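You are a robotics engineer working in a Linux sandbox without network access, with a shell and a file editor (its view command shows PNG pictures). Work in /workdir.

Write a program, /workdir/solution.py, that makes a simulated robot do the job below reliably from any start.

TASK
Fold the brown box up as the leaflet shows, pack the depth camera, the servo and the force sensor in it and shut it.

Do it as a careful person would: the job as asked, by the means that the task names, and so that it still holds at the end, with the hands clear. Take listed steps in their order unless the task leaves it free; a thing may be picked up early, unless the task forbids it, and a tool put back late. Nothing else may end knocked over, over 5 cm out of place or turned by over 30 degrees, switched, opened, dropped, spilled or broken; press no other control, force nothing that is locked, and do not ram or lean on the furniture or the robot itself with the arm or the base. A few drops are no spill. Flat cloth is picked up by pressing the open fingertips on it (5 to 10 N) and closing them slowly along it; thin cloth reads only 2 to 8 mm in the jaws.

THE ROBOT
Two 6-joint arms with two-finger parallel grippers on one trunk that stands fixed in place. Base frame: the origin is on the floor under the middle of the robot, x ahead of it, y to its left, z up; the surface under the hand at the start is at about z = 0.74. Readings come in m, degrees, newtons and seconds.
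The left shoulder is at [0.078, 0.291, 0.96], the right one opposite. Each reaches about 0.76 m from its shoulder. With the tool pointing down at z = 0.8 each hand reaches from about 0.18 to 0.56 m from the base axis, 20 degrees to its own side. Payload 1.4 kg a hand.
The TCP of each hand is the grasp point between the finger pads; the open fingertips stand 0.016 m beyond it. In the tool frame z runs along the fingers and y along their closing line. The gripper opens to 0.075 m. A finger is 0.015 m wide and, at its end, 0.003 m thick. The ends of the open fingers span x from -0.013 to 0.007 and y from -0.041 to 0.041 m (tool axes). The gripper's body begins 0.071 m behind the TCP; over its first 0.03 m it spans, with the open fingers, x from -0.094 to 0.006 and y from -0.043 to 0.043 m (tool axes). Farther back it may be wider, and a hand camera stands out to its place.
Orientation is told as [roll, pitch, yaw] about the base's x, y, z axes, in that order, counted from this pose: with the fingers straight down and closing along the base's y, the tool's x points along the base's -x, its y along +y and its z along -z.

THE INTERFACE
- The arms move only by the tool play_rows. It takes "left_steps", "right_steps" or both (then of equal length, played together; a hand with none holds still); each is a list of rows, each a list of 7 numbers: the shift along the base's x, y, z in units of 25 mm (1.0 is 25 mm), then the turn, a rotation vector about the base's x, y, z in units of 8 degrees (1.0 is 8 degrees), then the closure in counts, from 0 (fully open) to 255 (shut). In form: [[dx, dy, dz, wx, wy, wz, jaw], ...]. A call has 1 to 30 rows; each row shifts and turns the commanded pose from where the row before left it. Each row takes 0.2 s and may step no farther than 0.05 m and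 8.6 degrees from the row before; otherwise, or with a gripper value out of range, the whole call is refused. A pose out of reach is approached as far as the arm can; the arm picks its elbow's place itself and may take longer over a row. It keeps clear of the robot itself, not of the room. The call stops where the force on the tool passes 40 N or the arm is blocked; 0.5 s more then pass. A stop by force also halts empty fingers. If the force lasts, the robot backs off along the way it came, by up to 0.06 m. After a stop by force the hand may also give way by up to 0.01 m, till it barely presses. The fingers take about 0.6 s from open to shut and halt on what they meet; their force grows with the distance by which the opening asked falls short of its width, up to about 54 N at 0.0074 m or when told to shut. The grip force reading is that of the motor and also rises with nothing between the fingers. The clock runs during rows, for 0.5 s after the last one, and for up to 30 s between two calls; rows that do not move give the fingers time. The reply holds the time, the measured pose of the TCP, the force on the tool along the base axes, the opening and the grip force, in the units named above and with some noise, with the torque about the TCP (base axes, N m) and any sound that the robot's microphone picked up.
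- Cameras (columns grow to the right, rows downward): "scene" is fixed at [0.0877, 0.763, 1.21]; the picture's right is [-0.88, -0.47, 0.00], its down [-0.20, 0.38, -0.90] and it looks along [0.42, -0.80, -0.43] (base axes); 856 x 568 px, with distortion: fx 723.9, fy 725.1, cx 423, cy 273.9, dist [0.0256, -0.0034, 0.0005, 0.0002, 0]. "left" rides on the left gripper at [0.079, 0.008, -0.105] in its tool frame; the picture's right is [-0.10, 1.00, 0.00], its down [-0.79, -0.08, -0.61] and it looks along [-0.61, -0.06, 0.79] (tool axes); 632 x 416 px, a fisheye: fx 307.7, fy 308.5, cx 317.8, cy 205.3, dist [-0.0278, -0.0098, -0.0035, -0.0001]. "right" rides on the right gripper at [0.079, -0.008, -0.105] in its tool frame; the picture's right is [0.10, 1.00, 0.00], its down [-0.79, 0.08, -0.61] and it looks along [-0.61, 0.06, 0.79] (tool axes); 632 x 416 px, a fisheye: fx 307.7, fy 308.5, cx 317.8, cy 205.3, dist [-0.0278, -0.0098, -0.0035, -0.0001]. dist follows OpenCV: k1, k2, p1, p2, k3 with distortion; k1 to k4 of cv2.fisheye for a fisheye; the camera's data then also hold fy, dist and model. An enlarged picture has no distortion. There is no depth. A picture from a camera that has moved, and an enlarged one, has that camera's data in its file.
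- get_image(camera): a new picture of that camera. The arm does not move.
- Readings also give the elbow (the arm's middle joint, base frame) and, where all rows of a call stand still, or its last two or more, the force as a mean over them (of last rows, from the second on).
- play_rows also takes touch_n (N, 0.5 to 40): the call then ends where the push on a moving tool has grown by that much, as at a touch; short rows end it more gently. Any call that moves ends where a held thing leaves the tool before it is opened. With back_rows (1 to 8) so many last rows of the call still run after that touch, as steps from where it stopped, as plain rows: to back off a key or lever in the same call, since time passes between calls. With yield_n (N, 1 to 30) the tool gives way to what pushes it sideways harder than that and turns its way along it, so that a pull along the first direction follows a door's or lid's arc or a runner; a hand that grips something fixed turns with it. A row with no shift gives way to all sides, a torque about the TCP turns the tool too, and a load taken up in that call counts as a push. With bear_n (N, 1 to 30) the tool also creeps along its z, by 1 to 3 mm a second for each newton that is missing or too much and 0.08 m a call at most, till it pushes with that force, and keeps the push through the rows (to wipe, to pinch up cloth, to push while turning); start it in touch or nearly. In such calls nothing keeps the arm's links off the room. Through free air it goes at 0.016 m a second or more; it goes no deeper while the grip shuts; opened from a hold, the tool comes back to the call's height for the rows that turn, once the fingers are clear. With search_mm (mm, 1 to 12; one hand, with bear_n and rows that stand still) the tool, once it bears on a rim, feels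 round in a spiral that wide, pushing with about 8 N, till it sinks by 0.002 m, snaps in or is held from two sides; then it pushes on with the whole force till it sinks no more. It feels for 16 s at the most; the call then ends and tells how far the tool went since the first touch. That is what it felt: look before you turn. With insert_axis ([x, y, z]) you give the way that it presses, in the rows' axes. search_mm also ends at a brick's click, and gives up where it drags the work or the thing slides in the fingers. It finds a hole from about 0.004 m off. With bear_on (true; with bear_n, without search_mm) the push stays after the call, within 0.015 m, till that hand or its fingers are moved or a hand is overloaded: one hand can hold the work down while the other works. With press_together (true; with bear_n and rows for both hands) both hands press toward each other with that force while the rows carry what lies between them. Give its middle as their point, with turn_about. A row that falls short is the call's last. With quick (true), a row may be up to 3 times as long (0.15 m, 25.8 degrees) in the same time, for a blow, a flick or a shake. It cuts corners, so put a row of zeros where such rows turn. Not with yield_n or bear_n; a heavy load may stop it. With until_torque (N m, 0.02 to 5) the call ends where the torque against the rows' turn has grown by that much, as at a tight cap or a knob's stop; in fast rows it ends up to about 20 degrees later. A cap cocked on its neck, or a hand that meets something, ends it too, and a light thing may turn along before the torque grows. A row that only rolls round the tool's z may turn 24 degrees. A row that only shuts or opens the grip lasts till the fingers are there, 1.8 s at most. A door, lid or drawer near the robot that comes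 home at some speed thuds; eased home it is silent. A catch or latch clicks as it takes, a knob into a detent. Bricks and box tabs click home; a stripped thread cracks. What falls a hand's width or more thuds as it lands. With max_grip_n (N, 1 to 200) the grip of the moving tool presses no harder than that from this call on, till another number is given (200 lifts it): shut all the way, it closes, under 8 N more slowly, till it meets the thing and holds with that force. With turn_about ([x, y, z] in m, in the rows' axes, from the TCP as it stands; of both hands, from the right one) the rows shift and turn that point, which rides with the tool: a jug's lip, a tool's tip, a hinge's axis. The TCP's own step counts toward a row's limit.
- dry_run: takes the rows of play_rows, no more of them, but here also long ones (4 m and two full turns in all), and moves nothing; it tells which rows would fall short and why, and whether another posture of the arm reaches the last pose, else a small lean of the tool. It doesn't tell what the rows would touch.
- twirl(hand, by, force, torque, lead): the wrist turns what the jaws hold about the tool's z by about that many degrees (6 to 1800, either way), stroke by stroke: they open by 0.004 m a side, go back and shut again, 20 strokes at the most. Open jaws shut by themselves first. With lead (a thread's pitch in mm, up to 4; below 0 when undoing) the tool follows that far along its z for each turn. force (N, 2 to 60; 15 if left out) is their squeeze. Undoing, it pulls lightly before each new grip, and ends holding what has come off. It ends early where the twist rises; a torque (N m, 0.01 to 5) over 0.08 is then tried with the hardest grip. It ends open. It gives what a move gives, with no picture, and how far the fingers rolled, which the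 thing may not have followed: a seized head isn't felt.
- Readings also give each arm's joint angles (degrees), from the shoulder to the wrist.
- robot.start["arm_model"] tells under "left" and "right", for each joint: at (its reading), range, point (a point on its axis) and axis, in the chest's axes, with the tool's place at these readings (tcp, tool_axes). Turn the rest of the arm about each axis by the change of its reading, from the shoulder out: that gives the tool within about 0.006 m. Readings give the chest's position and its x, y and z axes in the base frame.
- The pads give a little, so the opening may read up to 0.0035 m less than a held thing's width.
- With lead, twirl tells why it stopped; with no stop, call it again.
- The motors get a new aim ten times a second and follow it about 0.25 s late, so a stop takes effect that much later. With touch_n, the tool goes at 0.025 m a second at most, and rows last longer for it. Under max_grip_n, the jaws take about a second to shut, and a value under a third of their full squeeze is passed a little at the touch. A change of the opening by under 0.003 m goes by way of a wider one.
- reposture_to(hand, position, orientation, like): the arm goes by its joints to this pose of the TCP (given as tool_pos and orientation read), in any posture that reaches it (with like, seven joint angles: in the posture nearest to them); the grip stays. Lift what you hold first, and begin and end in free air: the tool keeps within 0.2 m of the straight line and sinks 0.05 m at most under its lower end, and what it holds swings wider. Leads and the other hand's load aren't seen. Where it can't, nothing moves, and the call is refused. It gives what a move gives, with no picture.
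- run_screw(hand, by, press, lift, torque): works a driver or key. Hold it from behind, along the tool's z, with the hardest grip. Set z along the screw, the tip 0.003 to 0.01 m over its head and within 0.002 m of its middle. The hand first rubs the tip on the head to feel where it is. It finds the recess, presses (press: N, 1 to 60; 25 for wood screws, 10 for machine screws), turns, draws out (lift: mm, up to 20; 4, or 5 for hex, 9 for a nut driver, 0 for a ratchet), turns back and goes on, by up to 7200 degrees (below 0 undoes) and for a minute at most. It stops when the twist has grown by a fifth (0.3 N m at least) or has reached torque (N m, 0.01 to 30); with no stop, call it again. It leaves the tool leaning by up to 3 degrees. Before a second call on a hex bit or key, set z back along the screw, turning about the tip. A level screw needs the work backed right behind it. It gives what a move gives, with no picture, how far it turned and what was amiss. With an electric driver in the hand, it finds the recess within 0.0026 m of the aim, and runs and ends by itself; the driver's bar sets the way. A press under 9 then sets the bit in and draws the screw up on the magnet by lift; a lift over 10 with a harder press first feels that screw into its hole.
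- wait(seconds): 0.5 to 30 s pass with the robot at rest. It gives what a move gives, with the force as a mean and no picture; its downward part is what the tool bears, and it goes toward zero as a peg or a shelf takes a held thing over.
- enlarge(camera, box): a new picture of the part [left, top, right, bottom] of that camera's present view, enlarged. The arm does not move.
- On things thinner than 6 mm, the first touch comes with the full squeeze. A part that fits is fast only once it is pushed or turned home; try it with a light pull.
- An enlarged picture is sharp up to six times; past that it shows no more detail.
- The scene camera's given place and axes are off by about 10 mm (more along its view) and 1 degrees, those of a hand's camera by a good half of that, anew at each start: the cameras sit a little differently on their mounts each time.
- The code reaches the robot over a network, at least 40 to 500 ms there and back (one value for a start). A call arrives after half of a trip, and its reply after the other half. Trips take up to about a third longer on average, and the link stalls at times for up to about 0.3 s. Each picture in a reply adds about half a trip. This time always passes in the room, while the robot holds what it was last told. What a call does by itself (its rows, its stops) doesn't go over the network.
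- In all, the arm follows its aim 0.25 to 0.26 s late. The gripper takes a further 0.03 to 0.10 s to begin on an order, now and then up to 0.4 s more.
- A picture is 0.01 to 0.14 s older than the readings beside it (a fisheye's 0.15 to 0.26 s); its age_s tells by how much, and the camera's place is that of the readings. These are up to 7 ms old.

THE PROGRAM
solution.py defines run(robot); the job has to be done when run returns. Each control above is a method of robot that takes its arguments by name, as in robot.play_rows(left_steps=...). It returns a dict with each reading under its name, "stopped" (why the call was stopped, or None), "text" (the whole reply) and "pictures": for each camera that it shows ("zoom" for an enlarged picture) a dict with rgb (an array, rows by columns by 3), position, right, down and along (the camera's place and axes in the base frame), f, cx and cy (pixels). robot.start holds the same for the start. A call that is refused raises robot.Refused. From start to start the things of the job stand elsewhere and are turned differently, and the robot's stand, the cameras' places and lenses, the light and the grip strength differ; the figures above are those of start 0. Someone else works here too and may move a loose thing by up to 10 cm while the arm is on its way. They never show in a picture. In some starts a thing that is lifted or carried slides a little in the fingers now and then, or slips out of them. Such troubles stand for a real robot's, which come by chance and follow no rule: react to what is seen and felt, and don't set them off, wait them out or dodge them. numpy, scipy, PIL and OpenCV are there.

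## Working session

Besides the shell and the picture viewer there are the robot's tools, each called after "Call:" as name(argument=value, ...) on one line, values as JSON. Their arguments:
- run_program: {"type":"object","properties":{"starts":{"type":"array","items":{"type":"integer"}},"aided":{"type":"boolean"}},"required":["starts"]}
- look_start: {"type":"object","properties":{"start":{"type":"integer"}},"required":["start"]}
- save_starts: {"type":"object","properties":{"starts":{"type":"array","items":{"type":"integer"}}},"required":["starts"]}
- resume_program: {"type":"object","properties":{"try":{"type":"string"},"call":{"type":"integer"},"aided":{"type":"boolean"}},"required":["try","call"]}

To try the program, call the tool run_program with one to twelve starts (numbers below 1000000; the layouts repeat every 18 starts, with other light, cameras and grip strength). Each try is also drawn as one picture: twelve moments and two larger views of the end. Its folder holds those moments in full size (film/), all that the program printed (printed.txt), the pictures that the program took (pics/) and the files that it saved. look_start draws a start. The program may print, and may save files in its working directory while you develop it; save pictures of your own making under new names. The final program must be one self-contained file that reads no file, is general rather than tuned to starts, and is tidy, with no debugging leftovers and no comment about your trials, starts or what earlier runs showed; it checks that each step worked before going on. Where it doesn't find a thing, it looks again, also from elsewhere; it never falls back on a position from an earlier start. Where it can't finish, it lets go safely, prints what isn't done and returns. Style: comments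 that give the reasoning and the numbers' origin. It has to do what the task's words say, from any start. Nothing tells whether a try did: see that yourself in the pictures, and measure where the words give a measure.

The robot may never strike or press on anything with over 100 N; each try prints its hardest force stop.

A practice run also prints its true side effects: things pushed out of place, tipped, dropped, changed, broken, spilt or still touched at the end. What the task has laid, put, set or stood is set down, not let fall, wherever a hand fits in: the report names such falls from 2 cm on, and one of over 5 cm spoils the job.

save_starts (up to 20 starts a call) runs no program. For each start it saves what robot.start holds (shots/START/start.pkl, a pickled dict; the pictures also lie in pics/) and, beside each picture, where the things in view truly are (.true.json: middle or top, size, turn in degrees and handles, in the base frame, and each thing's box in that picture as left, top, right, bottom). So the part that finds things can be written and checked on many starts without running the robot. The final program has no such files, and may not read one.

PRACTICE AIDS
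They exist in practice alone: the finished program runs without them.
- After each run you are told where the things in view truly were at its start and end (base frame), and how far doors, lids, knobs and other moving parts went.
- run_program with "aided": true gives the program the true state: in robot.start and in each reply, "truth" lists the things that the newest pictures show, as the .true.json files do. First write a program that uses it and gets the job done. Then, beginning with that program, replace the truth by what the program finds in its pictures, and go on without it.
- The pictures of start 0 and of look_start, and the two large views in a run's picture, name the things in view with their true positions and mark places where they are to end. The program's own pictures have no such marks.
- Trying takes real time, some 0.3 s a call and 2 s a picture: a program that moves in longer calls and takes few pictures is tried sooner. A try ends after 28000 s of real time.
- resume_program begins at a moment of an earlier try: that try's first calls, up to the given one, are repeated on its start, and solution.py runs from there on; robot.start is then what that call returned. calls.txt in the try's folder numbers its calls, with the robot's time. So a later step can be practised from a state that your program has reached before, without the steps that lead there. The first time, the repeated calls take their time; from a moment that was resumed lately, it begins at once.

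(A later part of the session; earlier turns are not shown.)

```bash
cd /workdir && cat src/f_plan* src/g_work*
```

```text
# ---------------------------------------------------------------- choosing postures
def hand_distance(p, R, gap, points):
    """About how far (mm) points are from a hand. Its shape is taken from pictures of it."""
    x, y, z = ((points - p) @ R).T / MM
    back = TIP / MM - z                                  # counted from the fingertips
    beside = np.abs(y) - gap / 2                         # counted from the pads
    thick = np.interp(back, [0, 35, 52, 66], [3.5, 12, 22, 33])
    finger = np.max([-back, back - 88, x - 6, (-6 - back - x) * 0.7, -88 - x, -beside, (beside - thick) * 0.9], 0)
    rail = np.max([80 - back, back - 108, x - 6, -94 - x, np.abs(y) - 46], 0)
    motor = np.max([100 - back, back - 230, np.hypot(x + 46, y) - 32], 0)
    camera = np.max([np.abs(back - 148) - 17, x - 104, -40 - x, np.abs(y) - 20], 0)
    return np.min([finger, rail, motor, camera], 0)


def hand_corners(p, R, gap):
    """The corners of a hand that can come lowest, other than the fingertips."""
    corners = [(x, s * y, 16 - back) for s in (1, -1) for x, y, back in (
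        (6, gap / 2 + 33, 66), (-85, gap / 2 + 33, 66), (-50, gap / 2 + 15, 45), (104, 20, 148), (90, 20, 131))]
    return p + np.array(corners) * MM @ R.T


def facing(closing, camera=1, roll=0.0, pitch=0.0):
    """Tool axes: fingers down and closing along the level way closing, the camera to its left
    (1) or right (-1). pitch leans the hand toward its camera, roll then leans it toward closing."""
    x = camera * cross(Z, closing)
    R = np.transpose([x, cross(-Z, x), -Z])
    return turn(cross(Z, closing), roll) @ turn(cross(Z, x), pitch) @ R


def home_joints(arm, aim):
    """A first guess of the joint angles for an aim. The right arm's are the left one's mirrored."""
    reach = aim.p - 0.17 * aim.R[:, 2] - 0.044 * aim.R[:, 0] - arm.chain.point[0]
    heading = np.arctan2(reach[1], reach[0])
    x = rot(-Z * heading) @ aim.R[:, 0]
    return np.array([-heading * arm.side, 0.7, 1.1, 1.0, 1.57, np.arctan2(-x[1], -x[0] - 0.5 * x[2]) * arm.side])


def arm_balls(arm, q):
    """Balls (middles, radii) that hold a hand, its camera and its forearm."""
    p, R, _, joints = arm.chain.forward(q)
    hand = np.array([(0, 8, 10), (-15, 35, 39), (-44, 90, 56), (-44, 150, 60), (88, 148, 22)]) * MM
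    middles = [p + R @ [x, 0, TIP - back] for x, back, _ in hand] + [joints[4]]
    middles += [joints[3] + (joints[2] - joints[3]) * part for part in (0, 0.3, 0.6, 1)]
    return np.array(middles), np.r_[hand[:, 2], 0.058, 0.072, 0.05, 0.06, 0.06]


def apart(balls, others):
    return (norm(balls[0][:, None] - others[0]) - balls[1][:, None] - others[1]).min(initial=1) / MM


def off_trunk(p, R):
    """By how much (mm) the wrist and the camera keep out of the space that the robot guards round its trunk."""
    wrist, camera = p + R @ [-0.044, 0, -0.169], p + R @ [0.088, 0, -0.132]
    return min(wrist[0] - np.interp(wrist[2], [0.96, 1], [0.25, 0.19]), camera[0] - 0.16) / MM


def box_points(shape, skip):
    """Points along the panels' edges, and all over the lid, which a finger could reach between its edges."""
    use = ~np.isin(EDGE_PANEL, [PANELS[name].index for name in skip if name in PANELS])
    edges = np.einsum('nij,nj->ni', shape.R[EDGE_PANEL[use]], EDGE_AT[use]) + shape.t[EDGE_PANEL[use]]
    return edges if 'lid' in skip else np.vstack([edges, shape.point('lid', FACES['lid'])])


def thing_points(name, place):
    """Points round the top of a thing that lies at place (x, y, yaw)."""
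    long, wide = THINGS[name][0]
    rim = ring(long) if long == wide else np.clip(ring(60), [-long * MM, -wide * MM], [long * MM, wide * MM])
    return np.c_[rim, np.full(len(rim), 0.02)] @ rot(Z * place[2]).T + [*place[:2], TABLE]


class Crease:
    """Axes at a panel's crease, fixed to its parent: out from the crease, along it, and up."""

    def __init__(self, shape, name):
        panel = PANELS[name]
        R, t = shape.R[panel.parent.index], shape.t[panel.parent.index]
        self.at, self.out, self.up = R @ panel.at + t, R @ panel.out, R[:, 2]
        self.axis = R @ panel.axis
        self.angle, self.length = shape.angle[panel.index], panel.length

    def point(self, out, up, along=0.0):
        return self.at + (out * self.out + up * self.up + along * self.axis) * MM


def sind(degrees):
    return np.sin(np.radians(degrees))


def cosd(degrees):
    return np.cos(np.radians(degrees))


def loose_joints(arm, aim, near=None):
    """Joint angles for a pose in passing: where it is out of reach, the hand leans toward the arm's foot."""
    tip = aim.p + aim.R[:, 2] * TIP
    about = unit(cross(Z, arm.chain.point[0] - tip))
    for lean in range(0, 70, 5):
        R = turn(about, lean) @ aim.R
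        eased = Aim(tip - R[:, 2] * TIP, R, aim.gap)
        q = arm.joints(eased, home_joints(arm, eased) if near is None or near[2] < 0.6 else near)
        if q is not None and q[2] > 0.6 and q[3] < arm.chain.range[3, 1] - 0.04:
            return np.clip(q, *(arm.chain.range + [0.03, -0.03]).T)
    raise OutOfReach(f'the {arm.name} arm cannot reach its place')


def joint_line(stops, gap):
    """A way straight through postures, in steps of 7 degrees at the most."""
    way = []
    for a, b in zip(stops, stops[1:]):
        way += [(q, gap) for q in np.linspace(a, b, int(np.abs(b - a).max() / 0.12) + 2)[1:]]
    return way


def leaning(arm, point, yaw, lean):
    """Tool axes for a hand over point: turned by yaw from its easiest bearing, and leaning toward its arm's foot."""
    home = unit((arm.chain.point[0] - point) * [1, 1, 0])
    return turn(cross(Z, home), lean) @ turn(Z, yaw) @ facing(cross(home, Z))


NO_BALLS = np.zeros((0, 3)), np.zeros(0)


class Action:
    """A plan with the arm and the settings that were chosen for it."""

    def __init__(self, arm, plan, settings, postures, cost):
        self.arm, self.plan, self.settings, self.postures, self.cost = arm, plan, settings, postures, cost

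    def aims(self, box):
        return self.plan(box, *self.settings)

    def balls(self):
        middles, radii = zip(*[arm_balls(self.arm, q) for q in self.postures])
        return np.vstack(middles), np.hstack(radii)


# ---------------------------------------------------------------- getting about
class Worker(Rig):
    """The robot, with what it knows of the table: it looks, and takes its hands to their work."""

    def __init__(self, robot, start):
        super().__init__(robot, start)
        self.casts = {}
        self.leaflet, self.edge = np.zeros((0, 3)), None
        self.things = {}               # name: x, y, yaw as last seen
        self.finished = []             # creases that a look from afar would only make less certain
        self.rocked = False            # whether the box may be off its base

    @property
    def box(self):
        return self.tracker.shape()

    def angle(self, name):
        return self.box.angle[PANELS[name].index]

    def bent(self, name):
        """A panel's angle; the inner wall's is counted from the front wall, and the lid's from the base."""
        return self.angle(name) + (name == 'inner') * self.angle('top') + (name == 'lid') * self.angle('back')

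    def other(self, arm):
        return self.arms[1 - arm.eye]

    def other_balls(self, arm, extra=0.0):
        middles, radii = arm_balls(self.other(arm), self.other(arm).q)
        return middles, radii + extra

    def on_table(self, points):
        """How far (mm) points lie behind the table's edge."""
        return (points[..., :2] @ self.edge[0] - self.edge[1]) / MM

    # ---- looking

    def view(self, arm):
        self.rest()
        # Where the open hand shows is known; each finger comes in by up to 2 pixels for each mm that it is shut.
        shift = int(2 * max(0, OPEN - arm.gap))
        clear = cv2.erode(self.tracker.unhidden[arm.eye], np.ones((shift // 3 + 1, 2 * shift + 1), np.uint8))
        alone = arm.grip < 5 and self.parked(self.other(arm))
        return View(arm.eye, self.picture(arm), arm.q, self.casts[arm.eye], alone * clear)

    def tour(self, poses, middle=(0, 0)):
        """Pictures from poses (x, y, z, yaw, lean) of the left hand and the mirrored ones of the right."""
        shots = []
        for x, y, z, yaw, lean in poses:
            aims = [Aim([middle[0] + x, middle[1] + y * arm.side, z],
                        turn(X, -lean * arm.side) @ turn(Z, yaw * arm.side) @ DOWN, OPEN) for arm in self.arms]
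            self.play({arm: joint_line([arm.q, loose_joints(arm, aim)], OPEN) for arm, aim in zip(self.arms, aims)})
            self.wait(0.7)
            shots += [(arm.eye, self.picture(arm), arm.q) for arm in self.arms]
        return shots

    def overview(self):
        """Views of the whole table from high above it."""
        shots = self.tour([(0.32, 0.24, 1.02, 0, 0), (0.34, 0.27, 1.0, 80, 0), (0.4, 0.24, 1.0, -45, 0),
                           (0.4, 0.18, 0.98, -90, 0)])
        for eye in (0, 1):
            self.casts.setdefault(eye, tint([shot[1] for shot in shots[eye::2]]))
        return [View(*shot, self.casts[shot[0]]) for shot in shots]

    def locate_box(self, views):
        """With its back wall half up, the box can rest on that as well as on its base, and can even
        stay balanced on the crease between them: its silhouette tells which."""
        tracker, table, rated = self.tracker, Map(self.tracker, views, cell=6 * MM), []
        for view in views:
            view.camera = tracker.camera(view)[:2]
        for tracker.tipped in (0, 0.77, 1) if self.rocked else (0,):
            state = tracker.x[tracker.BOX].copy()
            score, state[[0, 1, 5]] = table.find_box(state, tracker.tipped, 180 if self.edge is None else 60)
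            rated.append((sum(tracker.overlap(view, state) for view in views), tracker.tipped, score, state))
        _, tracker.tipped, score, state = max(rated)
        if score < 0.4:
            raise Trouble('the box is not to be seen')
        tracker.x[tracker.BOX] = state
        tracker.loosen()

    def survey(self):
        """Finds all that is on the table. The flat blank serves as a target to calibrate the arms on."""
        views = self.overview()
        self.locate_box(views)
        middle = np.clip(self.box.point('base', [0, 55, 0])[:2], [0.38, -0.1], [0.48, 0.1])
        low = [(-0.03, 0.15, 0.9, -90, 20), (-0.06, 0.13, 0.84, -10, 30), (-0.05, 0.19, 0.86, 70, 0), (-0.06, 0.2, 0.95, 0, 0)]
        views += [View(*shot, self.casts[shot[0]]) for shot in self.tour(low, middle)]
        for eye in (0, 1):
            self.tracker.see_fingers(views[eye::2])
        if sum(self.tracker.follow(view) for view in views) < len(views) / 2:
            raise Trouble('the blank does not look as it should')
        table = Map(self.tracker, views)
        self.leaflet, self.edge = table.find_leaflet(), table.find_edge()
        self.note_things(table)

    def note_things(self, table):
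        table.allowed = self.on_table(table.places) > 10
        places = {name: table.find_thing(name) for name in THINGS}
        self.things = {name: place for name, place in places.items() if place is not None}

    def doubt(self, spread, but=()):
        """The creases that have been worked on may be off by so many degrees."""
        for name in list(PANELS)[1:]:
            # The narrow top is too small to be told from the inner wall that hangs on it.
            if (self.angle(name) > 5 or self.tracker.spread(name) > 3) and name not in ('top', *self.tracker.fixed, *but):
                self.tracker.guess(name, self.angle(name), max(spread, self.tracker.spread(name)))

    def look_round(self):
        """Finds the box and the things anew, after something was not as expected."""
        self.park(*self.arms)
        views = self.overview()
        self.locate_box(views)
        self.doubt(25, self.finished)
        if self.angle('back') > 5 and not self.tracker.tipped:
            self.tracker.sweep_lid(views)
            self.locate_box(views)
            self.tracker.sweep_lid(views)
        if not self.tracker.follow(*views[::-1]):
            raise Trouble('the box does not look as it should')
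        self.note_things(Map(self.tracker, views))

    def look(self, arm, guesses=(), views=()):
        """Brings the box up to date from where a hand is, or from views that it has just taken.
        guesses: (crease, its likely angle, give or take)."""
        for guess in guesses:
            self.tracker.guess(*guess)
        self.tracker.loosen()
        views = views or [self.view(arm)]
        if not self.tracker.follow(*views):
            self.doubt(9)
            if not self.tracker.follow(*views):
                raise Trouble('the box is not as it was expected')

    # ---- finding room

    def obstacles(self, touched=()):
        """Points on all that stands up from the table, but for what is to be touched."""
        box = box_points(self.box, touched)
        things = [thing_points(name, place) for name, place in self.things.items() if name not in touched]
        return np.vstack([box[box[:, 2] > TABLE + 8 * MM], self.leaflet, *things])

    def clearances(self, arm, q, gap, points, balls):
        """The room (mm) that a posture leaves to points, to the table, to balls and to the trunk."""
        p, R = arm.pose(q)
        own = arm_balls(arm, q)
        return (hand_distance(p, R, gap, points).min(initial=99), apart((own[0][5:], own[1][5:]), (points, 0)) + 10,
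                (hand_corners(p, R, gap)[:, 2].min() - TABLE) / MM - CARD, apart(own, balls) - 3,
                2 * (off_trunk(*arm.chain.forward(q)[:2]) - self.shy))

    @staticmethod
    def postures(arm, aims):
        """Joint angles for the aims, or None if a joint would come within 2 degrees of its limit."""
        postures = [home_joints(arm, aims[0])]
        for aim in aims:
            postures.append(arm.joints(aim, postures[-1]))
            if arm.chain.ease(postures[-1]) < 2 or arm.chain.margin(postures[-1] + arm.strain(postures[-1], aim)) < 1:
                return None
        return postures[1:]

    def choose(self, plan, options, touched=(), busy=NO_BALLS):
        """The best of options (cost, arm, settings) for plan(box, *settings), which gives aims.
        Joints near their limits and less than 10 mm of room add to the cost."""
        box, points, best = self.box, self.obstacles(touched), (40, None)
        for cost, arm, settings in sorted(options, key=lambda option: option[0]):
            if cost >= best[0]:
                break
            aims = plan(box, *settings)
            aims = aims[:-1:len(aims) // 8 + 1] + aims[-1:]
            postures = self.postures(arm, aims)
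            if postures:
                margin = min(map(arm.chain.ease, postures))
                room = np.min([self.clearances(arm, q, aim.gap, points, busy) for q, aim in zip(postures, aims)])
                cost += 0.6 * max(0, 12 - margin) + 1.5 * max(0, 10 - room)
                if cost < best[0]:
                    best = cost, Action(arm, plan, settings, postures, cost)
                    self.rated = cost, margin, room
        if best[1] is None:
            raise OutOfReach('no posture reaches the work', (plan, options, touched))
        return best[1]

    def route(self, arm, aim):
        """The shortest of a few ways to an aim that keeps clear of everything."""
        here, goal = Aim(*arm.pose(), aim.gap), loose_joints(arm, aim)
        points, balls = self.obstacles(), self.other_balls(arm)
        stops = [[]]
        for height in (0.83, 0.88, 0.97):
            ups = [loose_joints(arm, end.moved(Z * max(0, height - end.p[2]) * part), q)
                   for end, q, part in ((here, arm.q, 0.5), (here, arm.q, 1), (aim, goal, 1), (aim, goal, 0.5))]
            aside = loose_joints(arm, self.parking(arm))
            stops += [ups, ups[:2] + [np.r_[aside[:5], q[5]] for q in (arm.q, goal)] + ups[2:]]

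        def room(postures):
            return np.min([(*self.clearances(arm, q, aim.gap, points, balls), (arm.pose(q)[0][2] - TIP - TABLE) / MM)
                           for q in postures], 0)

        def cost(way):
            # Near the box the steps are short, so that no thin wall fits between two of them.
            postures = [arm.q]
            for q, _ in way:
                low = min(arm.pose(end)[0][2] for end in (postures[-1], q)) < points[:, 2].max(initial=TABLE) + 0.04
                postures += list(np.linspace(postures[-1], q, 5 if low else 2)[1:])
            return len(way) + 8 * max(0, *(enough - room(postures[1:])))

        enough, best = np.minimum(10, room([arm.q, goal]) - 1), (np.inf, None)
        for way in sorted((joint_line([arm.q, *between, goal], aim.gap) for between in stops), key=len):
            if len(way) < best[0]:
                best = min(best, (cost(way), way), key=lambda rated: rated[0])
        return best[1]

    def travel(self, arm, aim):
        self.ease_off(arm)
        arm.lead = np.zeros(6)
        for _ in range(3):
            through = self.play({arm: self.route(arm, aim)})
            if self.struck:
                break
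            # Rows are steps from the robot's command, which can't be read. In free air it is where the hand is.
            self.rest()
            if through and norm(arm.read_p - arm.told_p) < 0.014 and norm(rotvec(arm.read_R @ arm.told_R.T)) < 0.07:
                return
            arm.resync()
        raise Trouble(f'the {arm.name} arm was held up on its way')

    def ease_off(self, arm):
        """Takes a pressing hand off the box without dragging it, and up over its walls."""
        if arm.pressing:
            arm.pressing, arm.spots = False, None
            here = Aim(*arm.pose(), arm.told_gap)
            self.play({arm: [(arm.q, here.gap), (loose_joints(arm, here.moved(Z * max(0.03, TABLE + 0.06 - here.at[2])), arm.q), here.gap)]}, step=15)

    @staticmethod
    def parking(arm):
        return Aim([0.25, 0.42 * arm.side, 0.98], DOWN, OPEN)

    def parked(self, arm):
        return norm(arm.pose()[0] - self.parking(arm).p) < 0.04

    def park(self, *arms):
        for arm in arms:
            if not self.parked(arm):
                self.travel(arm, self.parking(arm).slack(arm.told_gap))

    def begin(self, action):
        """Takes the hand to the action's first aim, looks at the box from there, and gives the aims
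        for the box as seen: what is left of the arm's errors is the same in the look and in the work."""
        arm = action.arm
        for _ in range(2):
            first = action.aims(self.box)[0]
            self.travel(arm, first)
            self.look(arm)
            aims = action.aims(self.box)
            if norm(aims[0].p - first.p) < 0.015:
                self.settle(arm, aims[0])
                return aims
        raise Trouble('the box was moved')

    def alone(self, plan, options, touched=()):
        """Chooses and begins an action that needs only one hand."""
        action = self.choose(plan, options, touched)
        self.park(self.other(action.arm))
        return action, self.begin(action)

    def hold_down(self, action, spots, press):
        """The other hand pins the box to the table at one of spots, out of the action's way."""
        arm, busy = self.other(action.arm), action.balls()
        if arm.pressing and arm.spots == spots and apart(arm_balls(arm, arm.q), busy) > 15:
            return
        self.park(action.arm)

        def plan(box, spot, yaw, lean):
            at = box.point(spot[0], [*spot[1:], CARD])
            aim = tip_aim(at, leaning(arm, at, yaw, lean), 0, force=-press * Z)
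            return [aim.slack().moved(Z * 0.05), aim]

        options = [(0.1 * lean + 0.01 * abs(yaw) + rank, arm, (spot, yaw, lean))
                   for rank, spot in enumerate(spots) if self.on_table(self.box.point(spot[0], [*spot[1:], 0])) > 10
                   for yaw in (0, 45, -45, 90, -90) for lean in (0, 15, 25)]
        aim = self.begin(self.choose(plan, options, [spot[0] for spot in spots], (busy[0], busy[1] + 0.008)))[1]
        self.bear(arm, aim)
        arm.pressing, arm.spots = True, spots
```

```bash
cd /workdir && cat src/h_carry*
```

```text
# ---------------------------------------------------------------- moving the things and the blank
def laid(points, place):
    """2-D points of the flat blank, or of a thing, when it lies at place (x, y, yaw)."""
    return points[:, :2] @ rot(Z * place[2])[:2, :2].T + place[:2]


class Packer(Worker):
    GRIP = 30          # N: ample for things of 0.1 kg, and gentle on them

    def work_place(self, borne, nearer, unreached):
        """Where the blank is best worked on: straight across the robot, where both arms reach all its
        creases, as far as the leaflet allows, and so that the table bears those of its points that
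        are pressed on (mm toward the robot, and v)."""
        now = self.tracker.x[Tracker.PLACE]
        ideal = np.array([0.41 - nearer, -0.07 * np.sign(np.cos(now[2])), np.rint(now[2] / np.pi) * np.pi])
        borne = np.array([(0, 170), *borne]) * [self.roles()[0].side, 1] * MM
        foot = self.leaflet[self.leaflet[:, 2] < TABLE + 0.01, :2]

        def cost(place):
            room = norm(laid(RIM_AT, place)[:, None] - foot).min(initial=1) / MM
            return ((((place - ideal) / [0.03, 0.06, 0.25]) ** 2).sum() + max(0, 30 - room) / 3
                    + max(0, 12 - self.on_table(laid(borne, place)).min()) / 3)

        def cost_with_reach(place):
            self.tracker.x[Tracker.PLACE] = place
            try:
                return cost(place) + self.choose(*unreached).cost / 3
            except OutOfReach:
                return cost(place) + 100
            finally:
                self.tracker.x[Tracker.PLACE] = now

        best = min(ideal + np.mgrid[-0.05:0.11:17j, -0.14:0.14:15j, -0.8:0.8:21j].reshape(3, -1).T, key=cost)
        if not unreached:
            return best
        # Work that was out of reach even there is planned anew for the places round it.
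        near = best + np.mgrid[-1:2, -1:2, -1:2].reshape(3, -1).T * [0.03, 0.05, 0.15]
        return min(sorted(near, key=cost)[:14], key=cost_with_reach)

    def drag_way(self):
        """The blank's places on its way to the work place. It is drawn off the leaflet before it turns."""
        now, part = self.tracker.x[Tracker.PLACE], np.linspace(0, 1, 9)[:, None]
        return now + (self.place - now) * part ** [0.7 if self.place[0] < now[0] else 1.3, 1, 1.2]

    def lies_within(self, slack):
        """Whether the box lies the wanted way up, with its ends within so many mm of where they are to be."""
        ends = np.array([(0, -0.1), (0, 0.2)])
        off = norm(laid(ends, self.place) - laid(ends, self.tracker.x[Tracker.PLACE])).max() / MM
        return off < slack and self.tracker.tipped == self.on_lid

    def drag(self):
        """Slides the box to its work place under the fingertips of both hands, which grip the card
        better than the card grips the table. The farther apart they stand, the better they turn it."""
        press, box, ways, places = 15, self.box, {}, self.drag_way()
        turns = np.degrees(places[:, 2] - places[4, 2])
        ahead = (-35, -15, 0) if self.angle('front') > 5 else (-100,) if self.bent('inner') > 3 else (-145, -95)

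        def path(v):
            return np.array([[*laid(np.array([(0, v * MM)]), place)[0], box.origin[2] + CARD * MM] for place in places])

        for arm, spots in zip(self.roles(), (ahead, (225, 195, 160))):
            def plan(_, v, yaw, lean):
                return [tip_aim(at, turn(Z, by) @ leaning(arm, path(v)[4], yaw, lean), 0) for at, by in zip(path(v), turns)]

            options = [(4 * rank + 0.1 * abs(lean - 15) + 0.02 * abs(yaw), arm, (v, yaw, lean))
                       for rank, v in enumerate(spots) if self.on_table(path(v)).min() > 12
                       for yaw in (0, 45, -45, 90, -90) for lean in (0, 15, 25, 35)]
            ways[arm] = self.choose(plan, options).aims(box)
        self.park(self.roles()[0])
        for arm in self.roles()[::-1]:
            self.travel(arm, ways[arm][0].moved(Z * 0.05))
        self.look(arm)
        if norm(self.box.origin - box.origin) > 0.015:
            return
        for arm, aims in ways.items():
            arm.pressing = True
            self.bear(arm, aims[0].pushing(-press * Z))
        # The hands are soft sideways: each is told a pull, which grows as long as it lags.
        pulls, starts = {arm: 0.45 * press for arm in ways}, {arm: arm.tip() for arm in ways}
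        for k in np.minimum(range(1, len(places) + 2), len(places) - 1):
            ahead = {arm: unit(aims[k].at - aims[k - 1].at) for arm, aims in ways.items()}
            if not self.play({arm: self.way(arm, [arm.bearing(aims[k].pushing(pulls[arm] * ahead[arm] - press * Z))])
                              for arm, aims in ways.items()}, step=8):
                break
            for arm, aims in ways.items():
                lag = (aims[k].at - aims[0].at - arm.tip() + starts[arm]) @ ahead[arm] / MM + 4
                pulls[arm] = np.clip(pulls[arm] + 0.15 * lag, 0, 0.85 * press)
                arm.keep_up(press)
        self.play({arm: [(arm.q, 0)] + self.way(arm, [Aim(*arm.pose(), 0).moved(Z * 0.06)]) for arm in ways}, step=15)
        for arm in ways:
            arm.pressing = False
            self.look(arm)

    def rock(self):
        """Takes the box by a side wall to its work place, and rocks it onto its lid or its base, as wanted."""
        arm = self.roles()[0]

        def plan(box, side, pitch):
            held = []
            for part, place in zip(np.linspace(0, 1, 9), self.drag_way()):
                state = box.state.copy()
                state[[0, 1, 5]], state[2] = place, state[2] + 4 * MM * (0 < part < 1)
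                shape = Shape(state, box.tipped + (self.on_lid - box.tipped) * part)
                # The hand leans a little outward: leaning in, it would bend the wall into the wing's way.
                held.append(tip_aim(shape.point(('side', side), [116 * side, 5, CARD / 2]),
                                    shape.R[0] @ facing(X, -1, 2 * side, pitch), 0))
            take, leave = held[0].slack(30), held[-1].slack(30)
            return [take.moved(-0.06 * take.R[:, 2]), take, *held[1:], leave.moved(-0.06 * leave.R[:, 2])]

        options = [(0.1 * abs(pitch - 30), arm, (side, pitch)) for side in (1, -1) for pitch in (10, 20, 30, 40)]
        _, (_, take, *held, _) = self.alone(plan, options, list(PANELS))
        if not self.move(arm, take, step=10, touch_n=15):
            raise Trouble('the fingers met something on their way to the side wall')
        self.jaws(arm, 0, max_grip_n=40)
        if not CARD - 2 < arm.gap < CARD + 3:
            raise Trouble('the side wall is not between the fingers')
        self.move(arm, *held, step=5, swing=2.5)
        here = Aim(*arm.pose(), 30)
        self.leave(arm, here.slack(0), here, here.moved(-0.07 * here.R[:, 2]))
        self.tracker.x[Tracker.PLACE], self.tracker.tipped = self.place, self.on_lid
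        self.look(arm, [('back', self.angle('back'), 3), ('lid', self.angle('lid'), 2)])

    def roles(self):
        """The arm on the side of the front wall, and the one on the side of the lid."""
        return self.arms if self.box.R[0][1, 1] < 0 else self.arms[::-1]

    def in_the_way(self, name, at):
        """Whether a thing at a point would be swept by the blank, or hinder the fingers round it."""
        # By the time that the box leaves its lid again, all but its base, back wall and lid are folded up.
        outline = np.clip(EDGE_AT[:, :2], [-0.1, -0.1], [0.1, 0.245]) if self.tracker.tipped else EDGE_AT
        room = np.array([norm(laid(outline, place) - at[:2]).min() for place in self.drag_way()]) / MM - THINGS[name][0][0]
        return room[-1] < 35 or room[1:].min() < min(15, room[0]) or inside(
            laid(np.array(mirrored([(90, -160), (90, 270)])) * MM, self.place), at[:2])

    def set_aside(self, name):
        """Puts a thing on the nearest free spot that is within easy reach."""
        at = self.things[name]
        others = np.vstack([self.leaflet[:, :2]] + [place[:2] for other, place in self.things.items() if other != name])
        foot, spots = self.arms[int(at[1] < 0)].chain.point[0][:2], []
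        for spot in sorted(np.mgrid[0.28:0.55:0.02, -0.5:0.51:0.02].reshape(2, -1).T, key=lambda spot: norm(spot - at[:2])):
            if (len(spots) < 3 and norm(spot - foot) < 0.44 and self.on_table(spot) > 60
                    and norm(others - spot).min(initial=1) > 0.095
                    and not any(self.in_the_way(name, spot + off) for off in ring(15)[::12])):
                spots.append(spot)
        turns = np.radians([0, 40, -40, 80, -80])
        self.carry(name, [(abs(by), lambda box, spot=spot, by=by: np.r_[spot, box.origin[2], self.things[name][2] + by])
                          for spot in spots for by in turns])

    def pack(self, name):
        """The camera lies along the back wall, the other two side by side before it: that leaves
        room for the fingers round each, and for the wings and the flap along the walls."""
        box = self.box
        if name == 'depth camera':
            u, v = 0, 34
        else:
            across = {other: box.local(np.r_[place[:2], TABLE])[0] for other, place in self.things.items()}
            mate = ({'servo', 'force sensor'} - {name}).pop()
            u, v = np.copysign(39, -across[mate] if self.packed(mate) else across[name] - across.get(mate, 0)), -14
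        turns = [(0, by) for by in range(0, 360, 45)] if name == 'force sensor' else [
            (0.6 * abs(off), by + off) for by in range(0, 360, 90 if name == 'servo' else 180) for off in (0, 10, -10)]
        try:
            self.carry(name, [(cost, lambda box, by=by: np.r_[box.point('base', [u, v, CARD]), box.state[5] + np.radians(by)])
                              for cost, by in turns])
        except OutOfReach:
            self.set_aside(name)

    def packed(self, name):
        """Whether a thing was last seen inside the walls, clear of the wings' and the flap's way."""
        return name in self.things and (np.abs(self.box.local(thing_points(name, self.things[name]))[:, :2] - [0, 2]) < [80, 56]).all()

    def see_thing(self, view, name, near):
        """Notes where a view shows a thing, sought within 14 cm of a point."""
        place = Map(self.tracker, [view], near[:2], (0.14, 0.14), 2 * MM).find_thing(name)
        if place is None:
            self.things.pop(name, None)
            raise Trouble(f'the {name} is not where it was expected')
        self.things[name] = place

    def carry(self, name, goals):
        """Picks a thing up and sets it down at one of goals: (cost, function of the box that gives x, y, z, yaw)."""
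        (long, wide), rough = THINGS[name][0], self.things[name]

        def plan(box, yaw, pitch, goal, spare):
            place, to = self.things[name], goal(box)
            own = rough[2] + (place[2] - rough[2] + np.pi / 2) % np.pi - np.pi / 2
            R = facing(rot(Z * own) @ turn(Z, yaw) @ Y, 1, 0, pitch)
            # The fingertips stay above any card. A round thing slips out unless the pads' lowest part meets its middle.
            off = (Z * (5.5 + 5 * sind(abs(pitch))) + unit(R[:, 0] * [1, 1, 0]) * (long == wide) * (1 - 0.27 * pitch)) * MM
            take = tip_aim(np.r_[place[:2], box.origin[2]] + off, R, min(OPEN, 2 * wide + spare))
            # A thing with flat sides that is taken askew turns square to the jaws.
            carried = rot(Z * (to[3] - own)) @ turn(Z, (45 - (yaw + 45) % 90) * (long > wide))
            leave = tip_aim(to[:3] + carried @ off, carried @ R, 2 * wide + 9)
            return [take.slack(OPEN).moved(-R[:, 2] * 0.07), take, leave.moved(Z * 0.055), leave]

        yaws = [(0, yaw) for yaw in range(0, 360, 30)] if long == wide else [
            (0.4 * abs(off), side + off) for side in (0, 180) for off in (0, 15, -15)]
        if name == 'servo':
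            yaws += [(cost + 12, yaw + 90) for cost, yaw in yaws]
        arm = self.arms[int(rough[1] < 0)]
        action = self.choose(plan, [(cost + extra + 0.15 * abs(pitch) + (26 - spare) / 2, arm, (yaw, pitch, goal, spare))
                                    for cost, yaw in yaws for pitch in (0, 15, 30, 40, 47, -15, -30)
                                    for extra, goal in goals for spare in (26, 12)], [name])
        self.park(self.other(arm))
        self.travel(arm, action.aims(self.box)[0])
        view = self.view(arm)
        self.see_thing(view, name, rough)
        if norm(self.things[name][:2] - rough[:2]) > 0.025:
            return
        hover, take, over, leave = action.aims(self.box)
        way = self.carry_way(arm, name, take, leave)
        self.settle(arm, hover, 1.5)
        if not self.move(arm, hover.slack(take.gap), take, step=10, touch_n=15):
            self.move(arm, hover.slack(take.gap))
            raise Trouble(f'the fingers met something on their way to the {name}')
        self.jaws(arm, 0, max_grip_n=self.GRIP)
        # Too wide an opening tells that a wall of the box is caught as well.
        held = 1.2 * wide < arm.gap < min(2 * long + 3, 62) and self.play({arm: way}, step=20) and arm.gap > 1.2 * wide
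        if held:
            # The box may have been moved meanwhile; if it can't be seen past the thing, it is taken to be where it was.
            self.tracker.loosen()
            self.tracker.follow(self.view(arm))
            over, leave = action.aims(self.box)[2:]
            self.settle(arm, leave.slack(0).moved(Z * (arm.pose()[0][2] - leave.p[2])), 1.5)
            self.move(arm, leave.slack(0).moved(-Z * 2 * MM), step=10, touch_n=12)
        elif arm.gap > 1.2 * wide:
            self.move(arm, Aim(*arm.pose(), 0).moved(Z * (take.p[2] - arm.pose()[0][2])), step=10, touch_n=12)
        here = Aim(*arm.pose(), min(OPEN, arm.gap + 11))
        self.jaws(arm, here.gap)
        self.play({arm: [(loose_joints(arm, here.moved(Z * up), arm.q), gap)
                         for up, gap in ((0.025, here.gap), (0.05, here.gap), (0.09, OPEN))]}, step=15)
        view = self.view(arm)
        self.tracker.loosen()
        self.tracker.follow(view)
        self.see_thing(view, name, here.p)

    def carry_way(self, arm, name, take, leave):
        """A way for a held thing that stays as low as it can and over the table, in case it
        slips: straight, or round either end of the raised lid."""
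        box, points, balls = self.box, self.obstacles([name]), self.other_balls(arm)
        first = arm.joints(take, home_joints(arm, take))
        reach = np.array(THINGS[name][0]) * MM + 0.012
        own = rot(Z * self.things[name][2])
        whole = np.degrees(rotvec(leave.R @ take.R.T)[2])
        # Beside the lid the hand is narrowest with its jaws closing across the box.
        narrow = np.degrees(box.state[5] - np.arctan2(take.R[1, 1], take.R[0, 1]))
        narrow = (narrow - whole / 2 + 90) % 180 - 90 + whole / 2
        start, end = box.local(take.at)[1], box.local(leave.at)[1]

        def by_way_of(u):
            corners = [np.r_[box.point('base', [u, v, 0])[:2], narrow] for v in (min(start, 200), end) if u]
            corners = [np.r_[take.at[:2], 0], *corners, np.r_[leave.at[:2], whole]]
            stops = [corners[0]] + [stop for a, b in zip(corners, corners[1:])
                                    for stop in np.linspace(a, b, int(norm((b - a) / [0.02, 0.02, 12])) + 2)[1:]]
            q, lifts, aims, cost = first, [], [], 0
            for x, y, by in stops:
                aims.append(tip_aim(np.array([x, y, take.at[2]]), turn(Z, by) @ take.R, leave.gap))
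                under = (np.abs((points - aims[-1].at) @ turn(Z, by) @ own)[:, :2] < reach).all(1)
                lift = points[under, 2].max(initial=TABLE + 4 * MM) - TABLE + 0.018
                for lift in np.arange(lift, lift + 0.2, 0.02):
                    q = loose_joints(arm, aims[-1].moved(Z * lift), q)
                    if min(self.clearances(arm, q, leave.gap, points, balls)) > 3:
                        break
                lifts.append(lift)
                cost += 0.02 + lift + 0.3 * (self.on_table(np.array([x, y])) < 15)
            way = [(first + arm.lead, 0)]
            for k, aim in enumerate(aims):
                way.append((loose_joints(arm, aim.moved(Z * max(lifts[max(0, k - 2):k + 3])), way[-1][0]), 0))
            return cost, way

        ways = []
        for u in (0, 150, -150):
            with suppress(OutOfReach):
                ways.append(by_way_of(u))
        if not ways:
            raise OutOfReach(f'the {name} cannot be carried there')
        return min(ways, key=lambda rated: rated[0])[1]
```

```bash
cd /workdir && sed -n 1,330p src/i_job.py; cat t24.py
```

```text
# ---------------------------------------------------------------- folding
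# A crease that is held bent for some seconds keeps about 0.68 of what it was bent beyond
# 15 degrees. So a panel that is to stay square must be folded to about 150.
LATCHED = {'front': 89.4, 'top': 83, 'inner': 96, ('side', 1): 89, ('side', -1): 89,
           ('front ear', 1): 90, ('front ear', -1): 90}     # the angles that the tabs lock
TUCKED = 167       # degrees from the base: a lid whose flap stands on the front wall gets to 164 only
TRAY_BORNE = [(92, -120), (92, 69)]      # the near side's crease: as a rule the table must reach under it
FAR_BORNE = [(60, -120), (60, 69)]       # for the far creases the box may come nearer, and overhang the table's edge


def ray(degrees):
    return np.array([cosd(degrees), sind(degrees)])


def on_inner(front, rolled, along, off):
    """(out, up) from the front crease: a point off the inner wall's outer face, when that has
    rolled by so many degrees from the front wall's plane."""
    return 45 * ray(front) + 6.7 * ray(front + 0.65 * rolled) + along * ray(front + rolled) + off * ray(front + rolled - 90)


def on_lid(back, lid, along, off):
    """(out, up) from the back crease: a point off the lid's outer face."""
    return 45 * ray(back) + along * ray(back + lid) + off * ray(back + lid - 90)


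def on_flap(back, lid, flap, along, off):
    return on_lid(back, lid, 128, 0) + along * ray(back + lid + flap) + off * ray(back + lid + flap - 90)


def at_lid(box, stance, point, lean, gap=0, force=(0, 0)):
    """An aim for the end of the pad that is nearer the front wall. point and force are (out, up) from the back crease."""
    crease, (camera, pitch) = Crease(box, 'back'), stance
    return tip_aim(crease.point(*point), facing(crease.out, camera, lean, pitch), gap, -crease.out, np.array(force) @ [crease.out, Z])


def carried_by(name):
    """A panel and those that hang on it."""
    return [other for other, panel in PANELS.items() if PANELS[name].index in panel.line]


def stances(arms, pitches=(0, 10, 20, 30, -10, -20)):
    """Options for a hand that works across a crease: its camera to either side, and its lean along the crease."""
    return [(0.25 * abs(pitch) + 3 * (arm.pose()[0][2] > 0.9), arm, (camera, pitch))
            for arm in arms for camera in (1, -1) for pitch in pitches]


class Folder(Packer):
    def __init__(self, robot, start):
        super().__init__(robot, start)
        self.slips = []                    # the bites that came to nothing

    def bite(self, name, to):
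        """Bends a panel toward an angle within one hand: one fingertip pins its parent, the other pad
        holds its edge, and the hand rolls inward. The squeeze draws the fingertip into the crease, where
        it can't slide. To fold a standing panel right over, it stands farther in, and the jaws do the work."""
        edge = 'inner' if name == 'top' else name
        length = 49.5 if name == 'top' else PANELS[name].length
        flat, over = self.bent(edge) < 13, self.bent(edge) > 40
        start = -3 * flat                  # at first the outer tip is a card's thickness lower

        def inside_by():
            return min(OPEN - 6 - length * cosd(self.bent(edge)), length + 2) if over else 4

        def width():
            return inside_by() + length * cosd(self.bent(edge)) + CARD / 2 * sind(self.bent(edge))

        def press(by):
            return np.interp(by, [20, 45], [22, 16])

        def plan(box, camera, pitch, along, roll):
            crease, low, wide = Crease(box, name), 1.5 + 6 * sind(abs(pitch)), min(OPEN, width() + 9)
            return [tip_aim(crease.point(-inside_by(), up, along), facing(crease.out, camera, -by, pitch), gap, -crease.out, -force * Z)
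                    for up, by, gap, force in ((max(25, 12 + length * sind(self.bent(edge))), start, wide, 0),
                                               (low, start, wide, press(0)), (low, roll, wide - 12, press(roll)))]

        room = 45 if name[0] == 'side' else 18
        # A finger that leans along the crease would reach a flat panel's edge only with its corner.
        # The arm's errors go with its posture, so one in which the pad has slipped off is likely to fail again.
        options = [(cost + 0.02 * abs(along) + 2 * flat * max(0, abs(stance[1]) - 8) + 2.5 * less
                    + 1.5 * self.slips.count((name, arm.name, *stance, along)), arm, (*stance, along, roll))
                   for cost, arm, stance in stances(self.arms) for along in (0, room, -room)
                   for less, roll in enumerate([29] if over else np.minimum([50, 44, 38, 32], to))]
        action, (_, down, _) = self.alone(plan, options, ['lid', *carried_by(name)])
        arm, crease, before, roll = action.arm, Crease(self.box, name), self.bent(edge), action.settings[3]
        self.bear(arm, down)
        # The links flex under the press, unseen by the readings: so the roll is counted from the pose as now read.
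        landed, pivot = arm.pose()[1], arm.tip(-crease.out)

        def pinning(by, gap, force):
            # The squeeze draws the inner fingertip toward the crease; the arm takes some of that over.
            return arm.boosted(tip_aim(pivot, turn(crease.axis, by - start) @ landed, gap, -crease.out,
                                       -force * (Z + np.interp(by, [start, 8], [0, 0.1]) * crease.out)))

        def span(by):
            """The opening for a roll: a hard squeeze on a flat panel, else what folds it as far as goes or is wanted."""
            if over:
                fold = 80 + (to - 80) * by / roll
                return (CARD / 2 * (1 + cosd(fold)) + inside_by() * sind(fold)) / sind(fold - by)
            return length - 9 if flat else max(0, 2 + length * cosd(to - roll))

        # The jaws close slowly, or their jolt would stop the call.
        for gap, enough in zip(width() - np.array([1.5, 4.8, 8.1]), (10, 8, 0) if flat else (2, 0)):
            going = self.play({arm: [(arm.told_q, now) for now in np.arange(gap, arm.told_gap, 1.2)[::-1]]}, max_grip_n=200)
            if arm.grip > enough or not going:
                break
        # The roll goes in short calls, so that the press can be kept up between them.
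        rolled = start
        for rolls in np.linspace(start, roll, 33)[1:].reshape(8, -1):
            # A panel that has come to be clamped between the pads would lock the hand if that rolled on.
            if arm.gap < 10 or flat and not (going and arm.grip > 1):
                break
            # While friction alone holds the fingertip, the hand must not pull on it; later it must not let the box wander.
            pivot = np.where(Z + (before + rolled < 18), arm.tip(-crease.out), pivot)
            gaps, grip = [span(by) for by in rolls], 7 if over else 30 if flat else 22
            aims = [pinning(by, max(now, arm.gap - 3) if over else arm.gap, press(by)) for by, now in zip(rolls, gaps)]
            going = self.play({arm: [(q, now) for (q, _), now in zip(self.way(arm, aims), gaps)]}, max_grip_n=grip)
            rolled = rolls[-1]
            if going:
                arm.keep_up(press(rolled))
        if arm.grip > 1 or not flat:
            self.wait(3 if arm.gap > 10 else 6)
        if not flat and 10 < arm.gap < inside_by() * cosd(roll) + length * (0.33 if over else 1):
            self.jaws(arm, span(roll), max_grip_n=16 if over else 35)
            self.wait(4)
        arm.boost, folded = 0, over or not flat and arm.gap < span(roll) + 10
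        # Opening drives the lower fingertip into the table, so the press is eased first and the jaws go slowly.
        # That fingertip comes out of the crease as it rises, or it would take the panel up with it.
        inward = -crease.out * (0 if over else 0.012)
        self.leave(arm, *[pinning(rolled, gap, 7) for gap in (arm.told_gap, *np.arange(arm.gap, length + 23, 7))],
                   *[pinning(rolled * part, OPEN, 0).moved(Z * up + inward) for part, up in ((1, 0.01), (0.5, 0.05), (0, 0.075))])
        guesses = [('top', 6, 3), ('inner', 12, 10)] if name == 'top' else [(name, min(75, 0.55 * to) if folded else before + 15, 25)]
        # A side that is folded right over levers its ears back against the flat walls.
        guesses += [(ear, self.angle(ear) - 1, 4) for ear in carried_by(name)[1:] if not flat and name != 'top']
        self.look_across(arm, crease.out, guesses)
        if flat and self.bent(edge) < before + 5:
            self.slips.append((name, arm.name, *action.settings[:3]))

    def look_across(self, arm, out, guesses):
        """Looks at a panel from beyond its edge and from well inside its crease: in any one view
        it may be seen edge-on, or its edge may move along the line of sight."""
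        (p, R), views = arm.pose(), []

        def plan(_, shift, yaw):
            return [Aim(p + shift * MM * out, turn(Z, yaw) @ R, OPEN)]

        for far in (70, -90):
            options = [(abs(far - shift - 88 * out @ turn(Z, yaw) @ R[:, 0]) / 5 + abs(yaw) / 50, arm, (shift, yaw))
                       for shift in (-90, -60, -20, 0, 30, 60) for yaw in (0, 25, -25, 50, -50)]
            self.travel(arm, self.choose(plan, options, busy=self.other_balls(arm, 0.015)).aims(self.box)[0])
            views.append(self.view(arm))
        self.look(arm, guesses, views)

    def holding_spots(self, name):
        """Where the other hand can pin the blank while one works at the front or at the back."""
        if name == 'front':
            return [('back', 0, 92), ('lid', 0, 140), ('lid', 0, 180), ('lid', 0, 220)]
        if self.tracker.fixed:
            return [('base', u, -35) for u in (0, 45, -45)] + [('top', u, -118) for u in (0, 70, -70)]
        return [('top', u, -116) for u in (0, 70, -70)] + [('inner', u, -150) for u in (70, -70)]

    def push_ear(self, name, to):
        """Sweeps an ear in with a pad. It pushes low, where the side wall doesn't give way."""
        end = name[0].split()[0]
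        arm = self.roles()[end == 'back']

        def plan(box, ahead, lean):
            crease = Crease(box, name)
            up, inward = crease.axis * np.sign(crease.axis[2]), unit(crease.up * [1, 1, 0])
            tilt = turn(unit(cross(Z, arm.chain.point[0] - crease.at)), lean)

            def at(angle, clear=0, force=0.0):
                along, push = ray(angle) @ [crease.out, crease.up], ray(angle + 90) @ [crease.out, crease.up]
                R = (tilt @ turn(cross(Z, inward), np.interp(angle, [60, 120], [0, 8]))
                     @ turn(cross(crease.out, inward), ahead) @ facing(cross(-crease.out, Z)))
                slant = max(0, ahead - angle)          # then the ear's end meets the pad first
                clear = (clear + CARD / 2 + 13 * sind(slant)) / cosd(slant) + 4 * max(0, sind(angle - 90 - ahead))
                point = crease.at + (along * (crease.length - 13) - up * 12 - push * clear - 6 * R[:, 0]) * MM
                aim = tip_aim(point, R, 36 + 0.45 * slant, -inward, push * force)
                # A fingertip that scrapes over the blank would catch in a crease.
                lowest = aim.p[2] + (R[2, 2] * TIP - np.abs(R[2, :2]) @ [0.006, 0.021]) - box.origin[2]
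                return aim.moved(Z * max(0, 9 * MM - lowest))

            beside = at(crease.angle, 13 + 33 * norm(up[:2]))      # the ear's upper edge overhangs
            return [beside.moved(Z * 0.05), beside,
                    *[at(angle, 0, 0.8) for angle in np.linspace(crease.angle, to, 10)[1:]],
                    at(to - 30), at(to - 55, 3), at(to - 55, 3).moved(Z * 0.05)]

        def tight(*stance):
            beside = plan(self.box, *stance)[1]
            return max(0, 5 - hand_distance(beside.p, beside.R, beside.gap, points).min())

        points = self.obstacles()
        action = self.choose(plan, [(0.3 * abs(lean) + 0.05 * abs(ahead - 10) + 3 * tight(ahead, lean), arm, (ahead, lean))
                                    for ahead in range(-40, 41, 10) for lean in (0, 6, 12, 20, 28, -6)], list(PANELS))
        self.hold_down(action, self.holding_spots(end), 22)
        aims = self.begin(action)
        self.move(arm, aims[1], step=15)
        self.settle(arm, aims[1], 2)
        self.move(arm, *aims[2:-3], step=8)
        self.wait(5)
        self.move(arm, *aims[-3:], step=15)
        self.look(arm, [(name, 75, 33), (('side', name[1]), self.angle(('side', name[1])) - 3, 9)])

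    def square_side(self, name):
        """A side that gave way under its ears is pushed a little past upright with a pad."""
        arm = self.roles()[0]

        def plan(box, camera, pitch):
            crease = Crease(box, name)
            along = -35 * np.sign(crease.axis @ box.R[0][:, 1])
            return [tip_aim(crease.point(out, up, along), facing(crease.out, camera, 0, pitch), 50, crease.out)
                    for out, up in ((28, 62), (28, 30), (-2, 30), (20, 32), (20, 65))]

        action = self.choose(plan, stances([arm]), list(PANELS))
        self.hold_down(action, self.holding_spots('front'), 22)
        aims = self.begin(action)
        self.move(arm, *aims[1:3], step=10)
        self.move(arm, *aims[3:], step=12)
        self.look(arm, [(name, 82, 18)])

    def pin_base(self, action):
        self.hold_down(action, [('base', u, v) for u in (0, 40, -40) for v in (32, 20)], 25)

    def raise_front(self):
        """A leaning finger slides under the inner wall, whose creases were bitten, and lifts both walls."""
        arm = self.roles()[0]

        def plan(box, camera, pitch):
            crease, low = Crease(box, 'front'), 3.5 + 6 * sind(abs(pitch))
            stops = [((115, 35), 0), ((108, low), 0), ((85, low), 0)] + [
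                (on_inner(front, rolled, 30, off), force) for front, rolled, off, force in (
                    (8, 22, 6, 1), (18, 26, 3, 1), (32, 32, 1.5, 1), (48, 37, 1.5, 1.3), (64, 41, 1.5, 1.6),
                    (80, 44, 1.5, 2), (60, 30, 1.5, 0), (40, 20, 3, 0))] + [((85, 75), 0), ((75, 115), 0)]
            return [tip_aim(crease.point(*at), facing(crease.out, camera, 35, pitch), OPEN, crease.out, -crease.out * force)
                    for at, force in stops]

        action = self.choose(plan, stances([arm]), list(PANELS))
        self.pin_base(action)
        aims = self.begin(action)
        self.move(arm, aims[1], step=12)
        self.settle(arm, aims[1])
        self.move(arm, *aims[2:-4], step=6)
        self.wait(4)
        self.move(arm, *aims[-4:], step=12)
        self.look_across(arm, Crease(self.box, 'front').out, [('front', 42, 20), ('inner', self.angle('inner'), 8)])

    def crease_top(self):
        """Of the narrow top's two creases, whichever gives first goes on giving, and that must be
        the first one. So the pads clamp the second, and the hand rolls about the first."""
        arm = self.roles()[0]

        def plan(box, camera, pitch):
            crease = Crease(box, 'front')
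            front, wall = crease.angle, crease.angle + self.bent('inner')
            stops = ((front, wall, 72, 36, 0), (front, wall, -3, 36, 0), (front, wall - 10, -3, 0, 0), (38, 85, -3, 0, 5),
                     (38, 120, -3, 0, 5), (42, 97, -3, 0, 0), (42, 92, -3, 30, 0), (42, 90, 72, 40, 0))
            return [tip_aim(crease.point(*45 * ray(front) + along * ray(wall)), facing(crease.out, camera, 90 - wall, pitch),
                            gap, None, force * ray(front - 90) @ [crease.out, Z]) for front, wall, along, gap, force in stops]

        action = self.choose(plan, stances([arm]), list(PANELS))
        self.hold_down(action, self.holding_spots('front'), 22)
        aims = self.begin(action)
        self.move(arm, aims[1], step=12)
        self.settle(arm, aims[1])
        self.move(arm, aims[2], swing=2, max_grip_n=30)
        self.move(arm, *aims[3:5], step=4, swing=2)
        self.wait(5)
        self.move(arm, *aims[5:], step=12, swing=5)
        self.look_across(arm, Crease(self.box, 'front').out, [('front', 40, 15), ('top', 45, 20), ('inner', 6, 4)])

    def rolled(self):
        """The rolled inner wall is hard to see, but nothing else keeps the front wall upright."""
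        return self.angle('front') > 82

    def roll_over(self):
        """The back of the leading finger pushes low on the inner wall, which stands the front wall
        up, till the other finger can hold that from outside. Then it rolls the inner wall over the
        ears and down. A hard, rolling pinch just over the base draws the tabs into their slots."""
        arm = self.roles()[0]

        def plan(box, camera, pitch):
            crease, low = Crease(box, 'front'), 5.5 + 6 * sind(abs(pitch))

            def pad(finger, at, lean, gap, out=0, down=0):
                return tip_aim(crease.point(*at), facing(crease.out, camera, lean, pitch), gap, finger * crease.out,
                               out * crease.out - down * Z)

            behind = on_inner(crease.angle, self.bent('inner'), 14, 16)
            # This way was worked out on a model of the three creases, to allow for errors of 4 mm.
            stops = [((-20, 90), 0, 34), ((-20, 58), 0, 34), ((-20, 20), 0, 32)] if self.rolled() else [
                ((behind[0] + 3, 100), 43, 41), (behind, 43, 41), ((29, 60), 43, 41, -1.5, 0), ((2, 56), 49, 45, -2.5, 1),
                ((-12, 58), 46, 40, -4, 1), ((-22, 64), 51, 37, -4, 0), ((-24, 53), 31, 41, -3.5, 3),
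                ((-26, 44), 19, 33, -0.5, 5), ((-29, 38), 11, 31, 1, 5), ((-27, 20), 0, 32, 2, 3)]
            return [*[pad(-1, *stop) for stop in stops], pad(1, (2.5, low), 0, 27, 0, 2),
                    pad(1, (1.5, low), 7, 0), pad(1, (1.5, low), -2, 0), pad(1, (3, low), 4, 15)]

        action = self.choose(plan, stances([arm]), list(PANELS))
        self.pin_base(action)
        _, behind, *rolling, pinch, draw, loosen = self.begin(action)
        self.move(arm, behind, step=10, max_grip_n=200)
        self.settle(arm, behind, 2)
        self.clicks *= self.rolled()
        for aim in rolling:
            # The robot may take the wall that slips past its fingers for a lost load, and stop.
            if not self.move(arm, aim, step=2, swing=3) and not self.struck:
                self.move(arm, aim, step=2, swing=3)
            if self.struck or arm.force[2] > 25:
                break
        else:
            for aim in (pinch, draw, loosen, pinch, draw):
                self.move(arm, aim, swing=1.5)
            self.wait(2)
        # Two walls and the ear between them are under 10 mm thick.
        tight = 6 < arm.gap < 11
        here = Aim(*arm.pose(), arm.gap + 26)
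        self.leave(arm, here, here.moved(Z * 0.04), here.moved(Z * 0.09))
        guesses = [('front', 80, 25), ('top', 75 if tight else 50, 4), ('inner', 102, 4) if tight else ('inner', 60, 25)]
        guesses += [(name, min(self.angle(name) + 4, 89), 3) for name in list(LATCHED)[3:]]
        self.look_across(arm, Crease(self.box, 'front').out, guesses)
        if self.rolled() and self.clicks < 2:
            self.latch()
        if self.rolled() and self.clicks:
            self.tracker.fix(LATCHED)
            self.look(arm)

    def latch(self):
        """A press on the rolled wall's ridge clicks its tabs home."""
        arm = self.roles()[0]
exec(open('off.py').read())
def load(run,t):
    D=pickle.load(open(f'runs/{run}/state_{t}.pkl','rb')); job=Job(None,D['start']); T=job.tracker
    T.x,T.cov,T.unhidden=D['x'],D['cov'],{e:np.float32(np.unpackbits(m,axis=1)) for e,m in D['unhidden'].items()}; job.__dict__.update(D['job']); T.fixed=D['fixed']; T.tipped=D.get('tipped',0); return job,D
if __name__=='__main__':
  for run,t,n in (('072_start98',2566,173),('072_start100',1626,132),('072_start93',1615,None),('072_start90',1889,None)):
    job,D=load(run,t); import re
    n=n or int(re.findall(r'%d +look (\d+)'%t,open(f'runs/{run}/log.txt').read())[-1])
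    arm=job.arms[1]; arm.q=pickle.load(open(f'runs/{run}/view{n:03d}.pkl','rb'))['args'][2]; job.arms[0].q=loose_joints(job.arms[0],job.parking(job.arms[0]))
    way=job.route(arm,job.parking(arm)); P=job.obstacles(); print(run,len(way))
    for q in [arm.q]+[w[0] for w in way[:9]]:
        p,R=arm.pose(q); print(job.box.local(p+R[:,2]*TIP).round(),(R[:,2]@job.box.R[0]).round(2),(R[:,0]@job.box.R[0]).round(2),np.round(job.clearances(arm,q,75,P,job.other_balls(arm))),round(hand_distance(p,R,75,P).min()))
```

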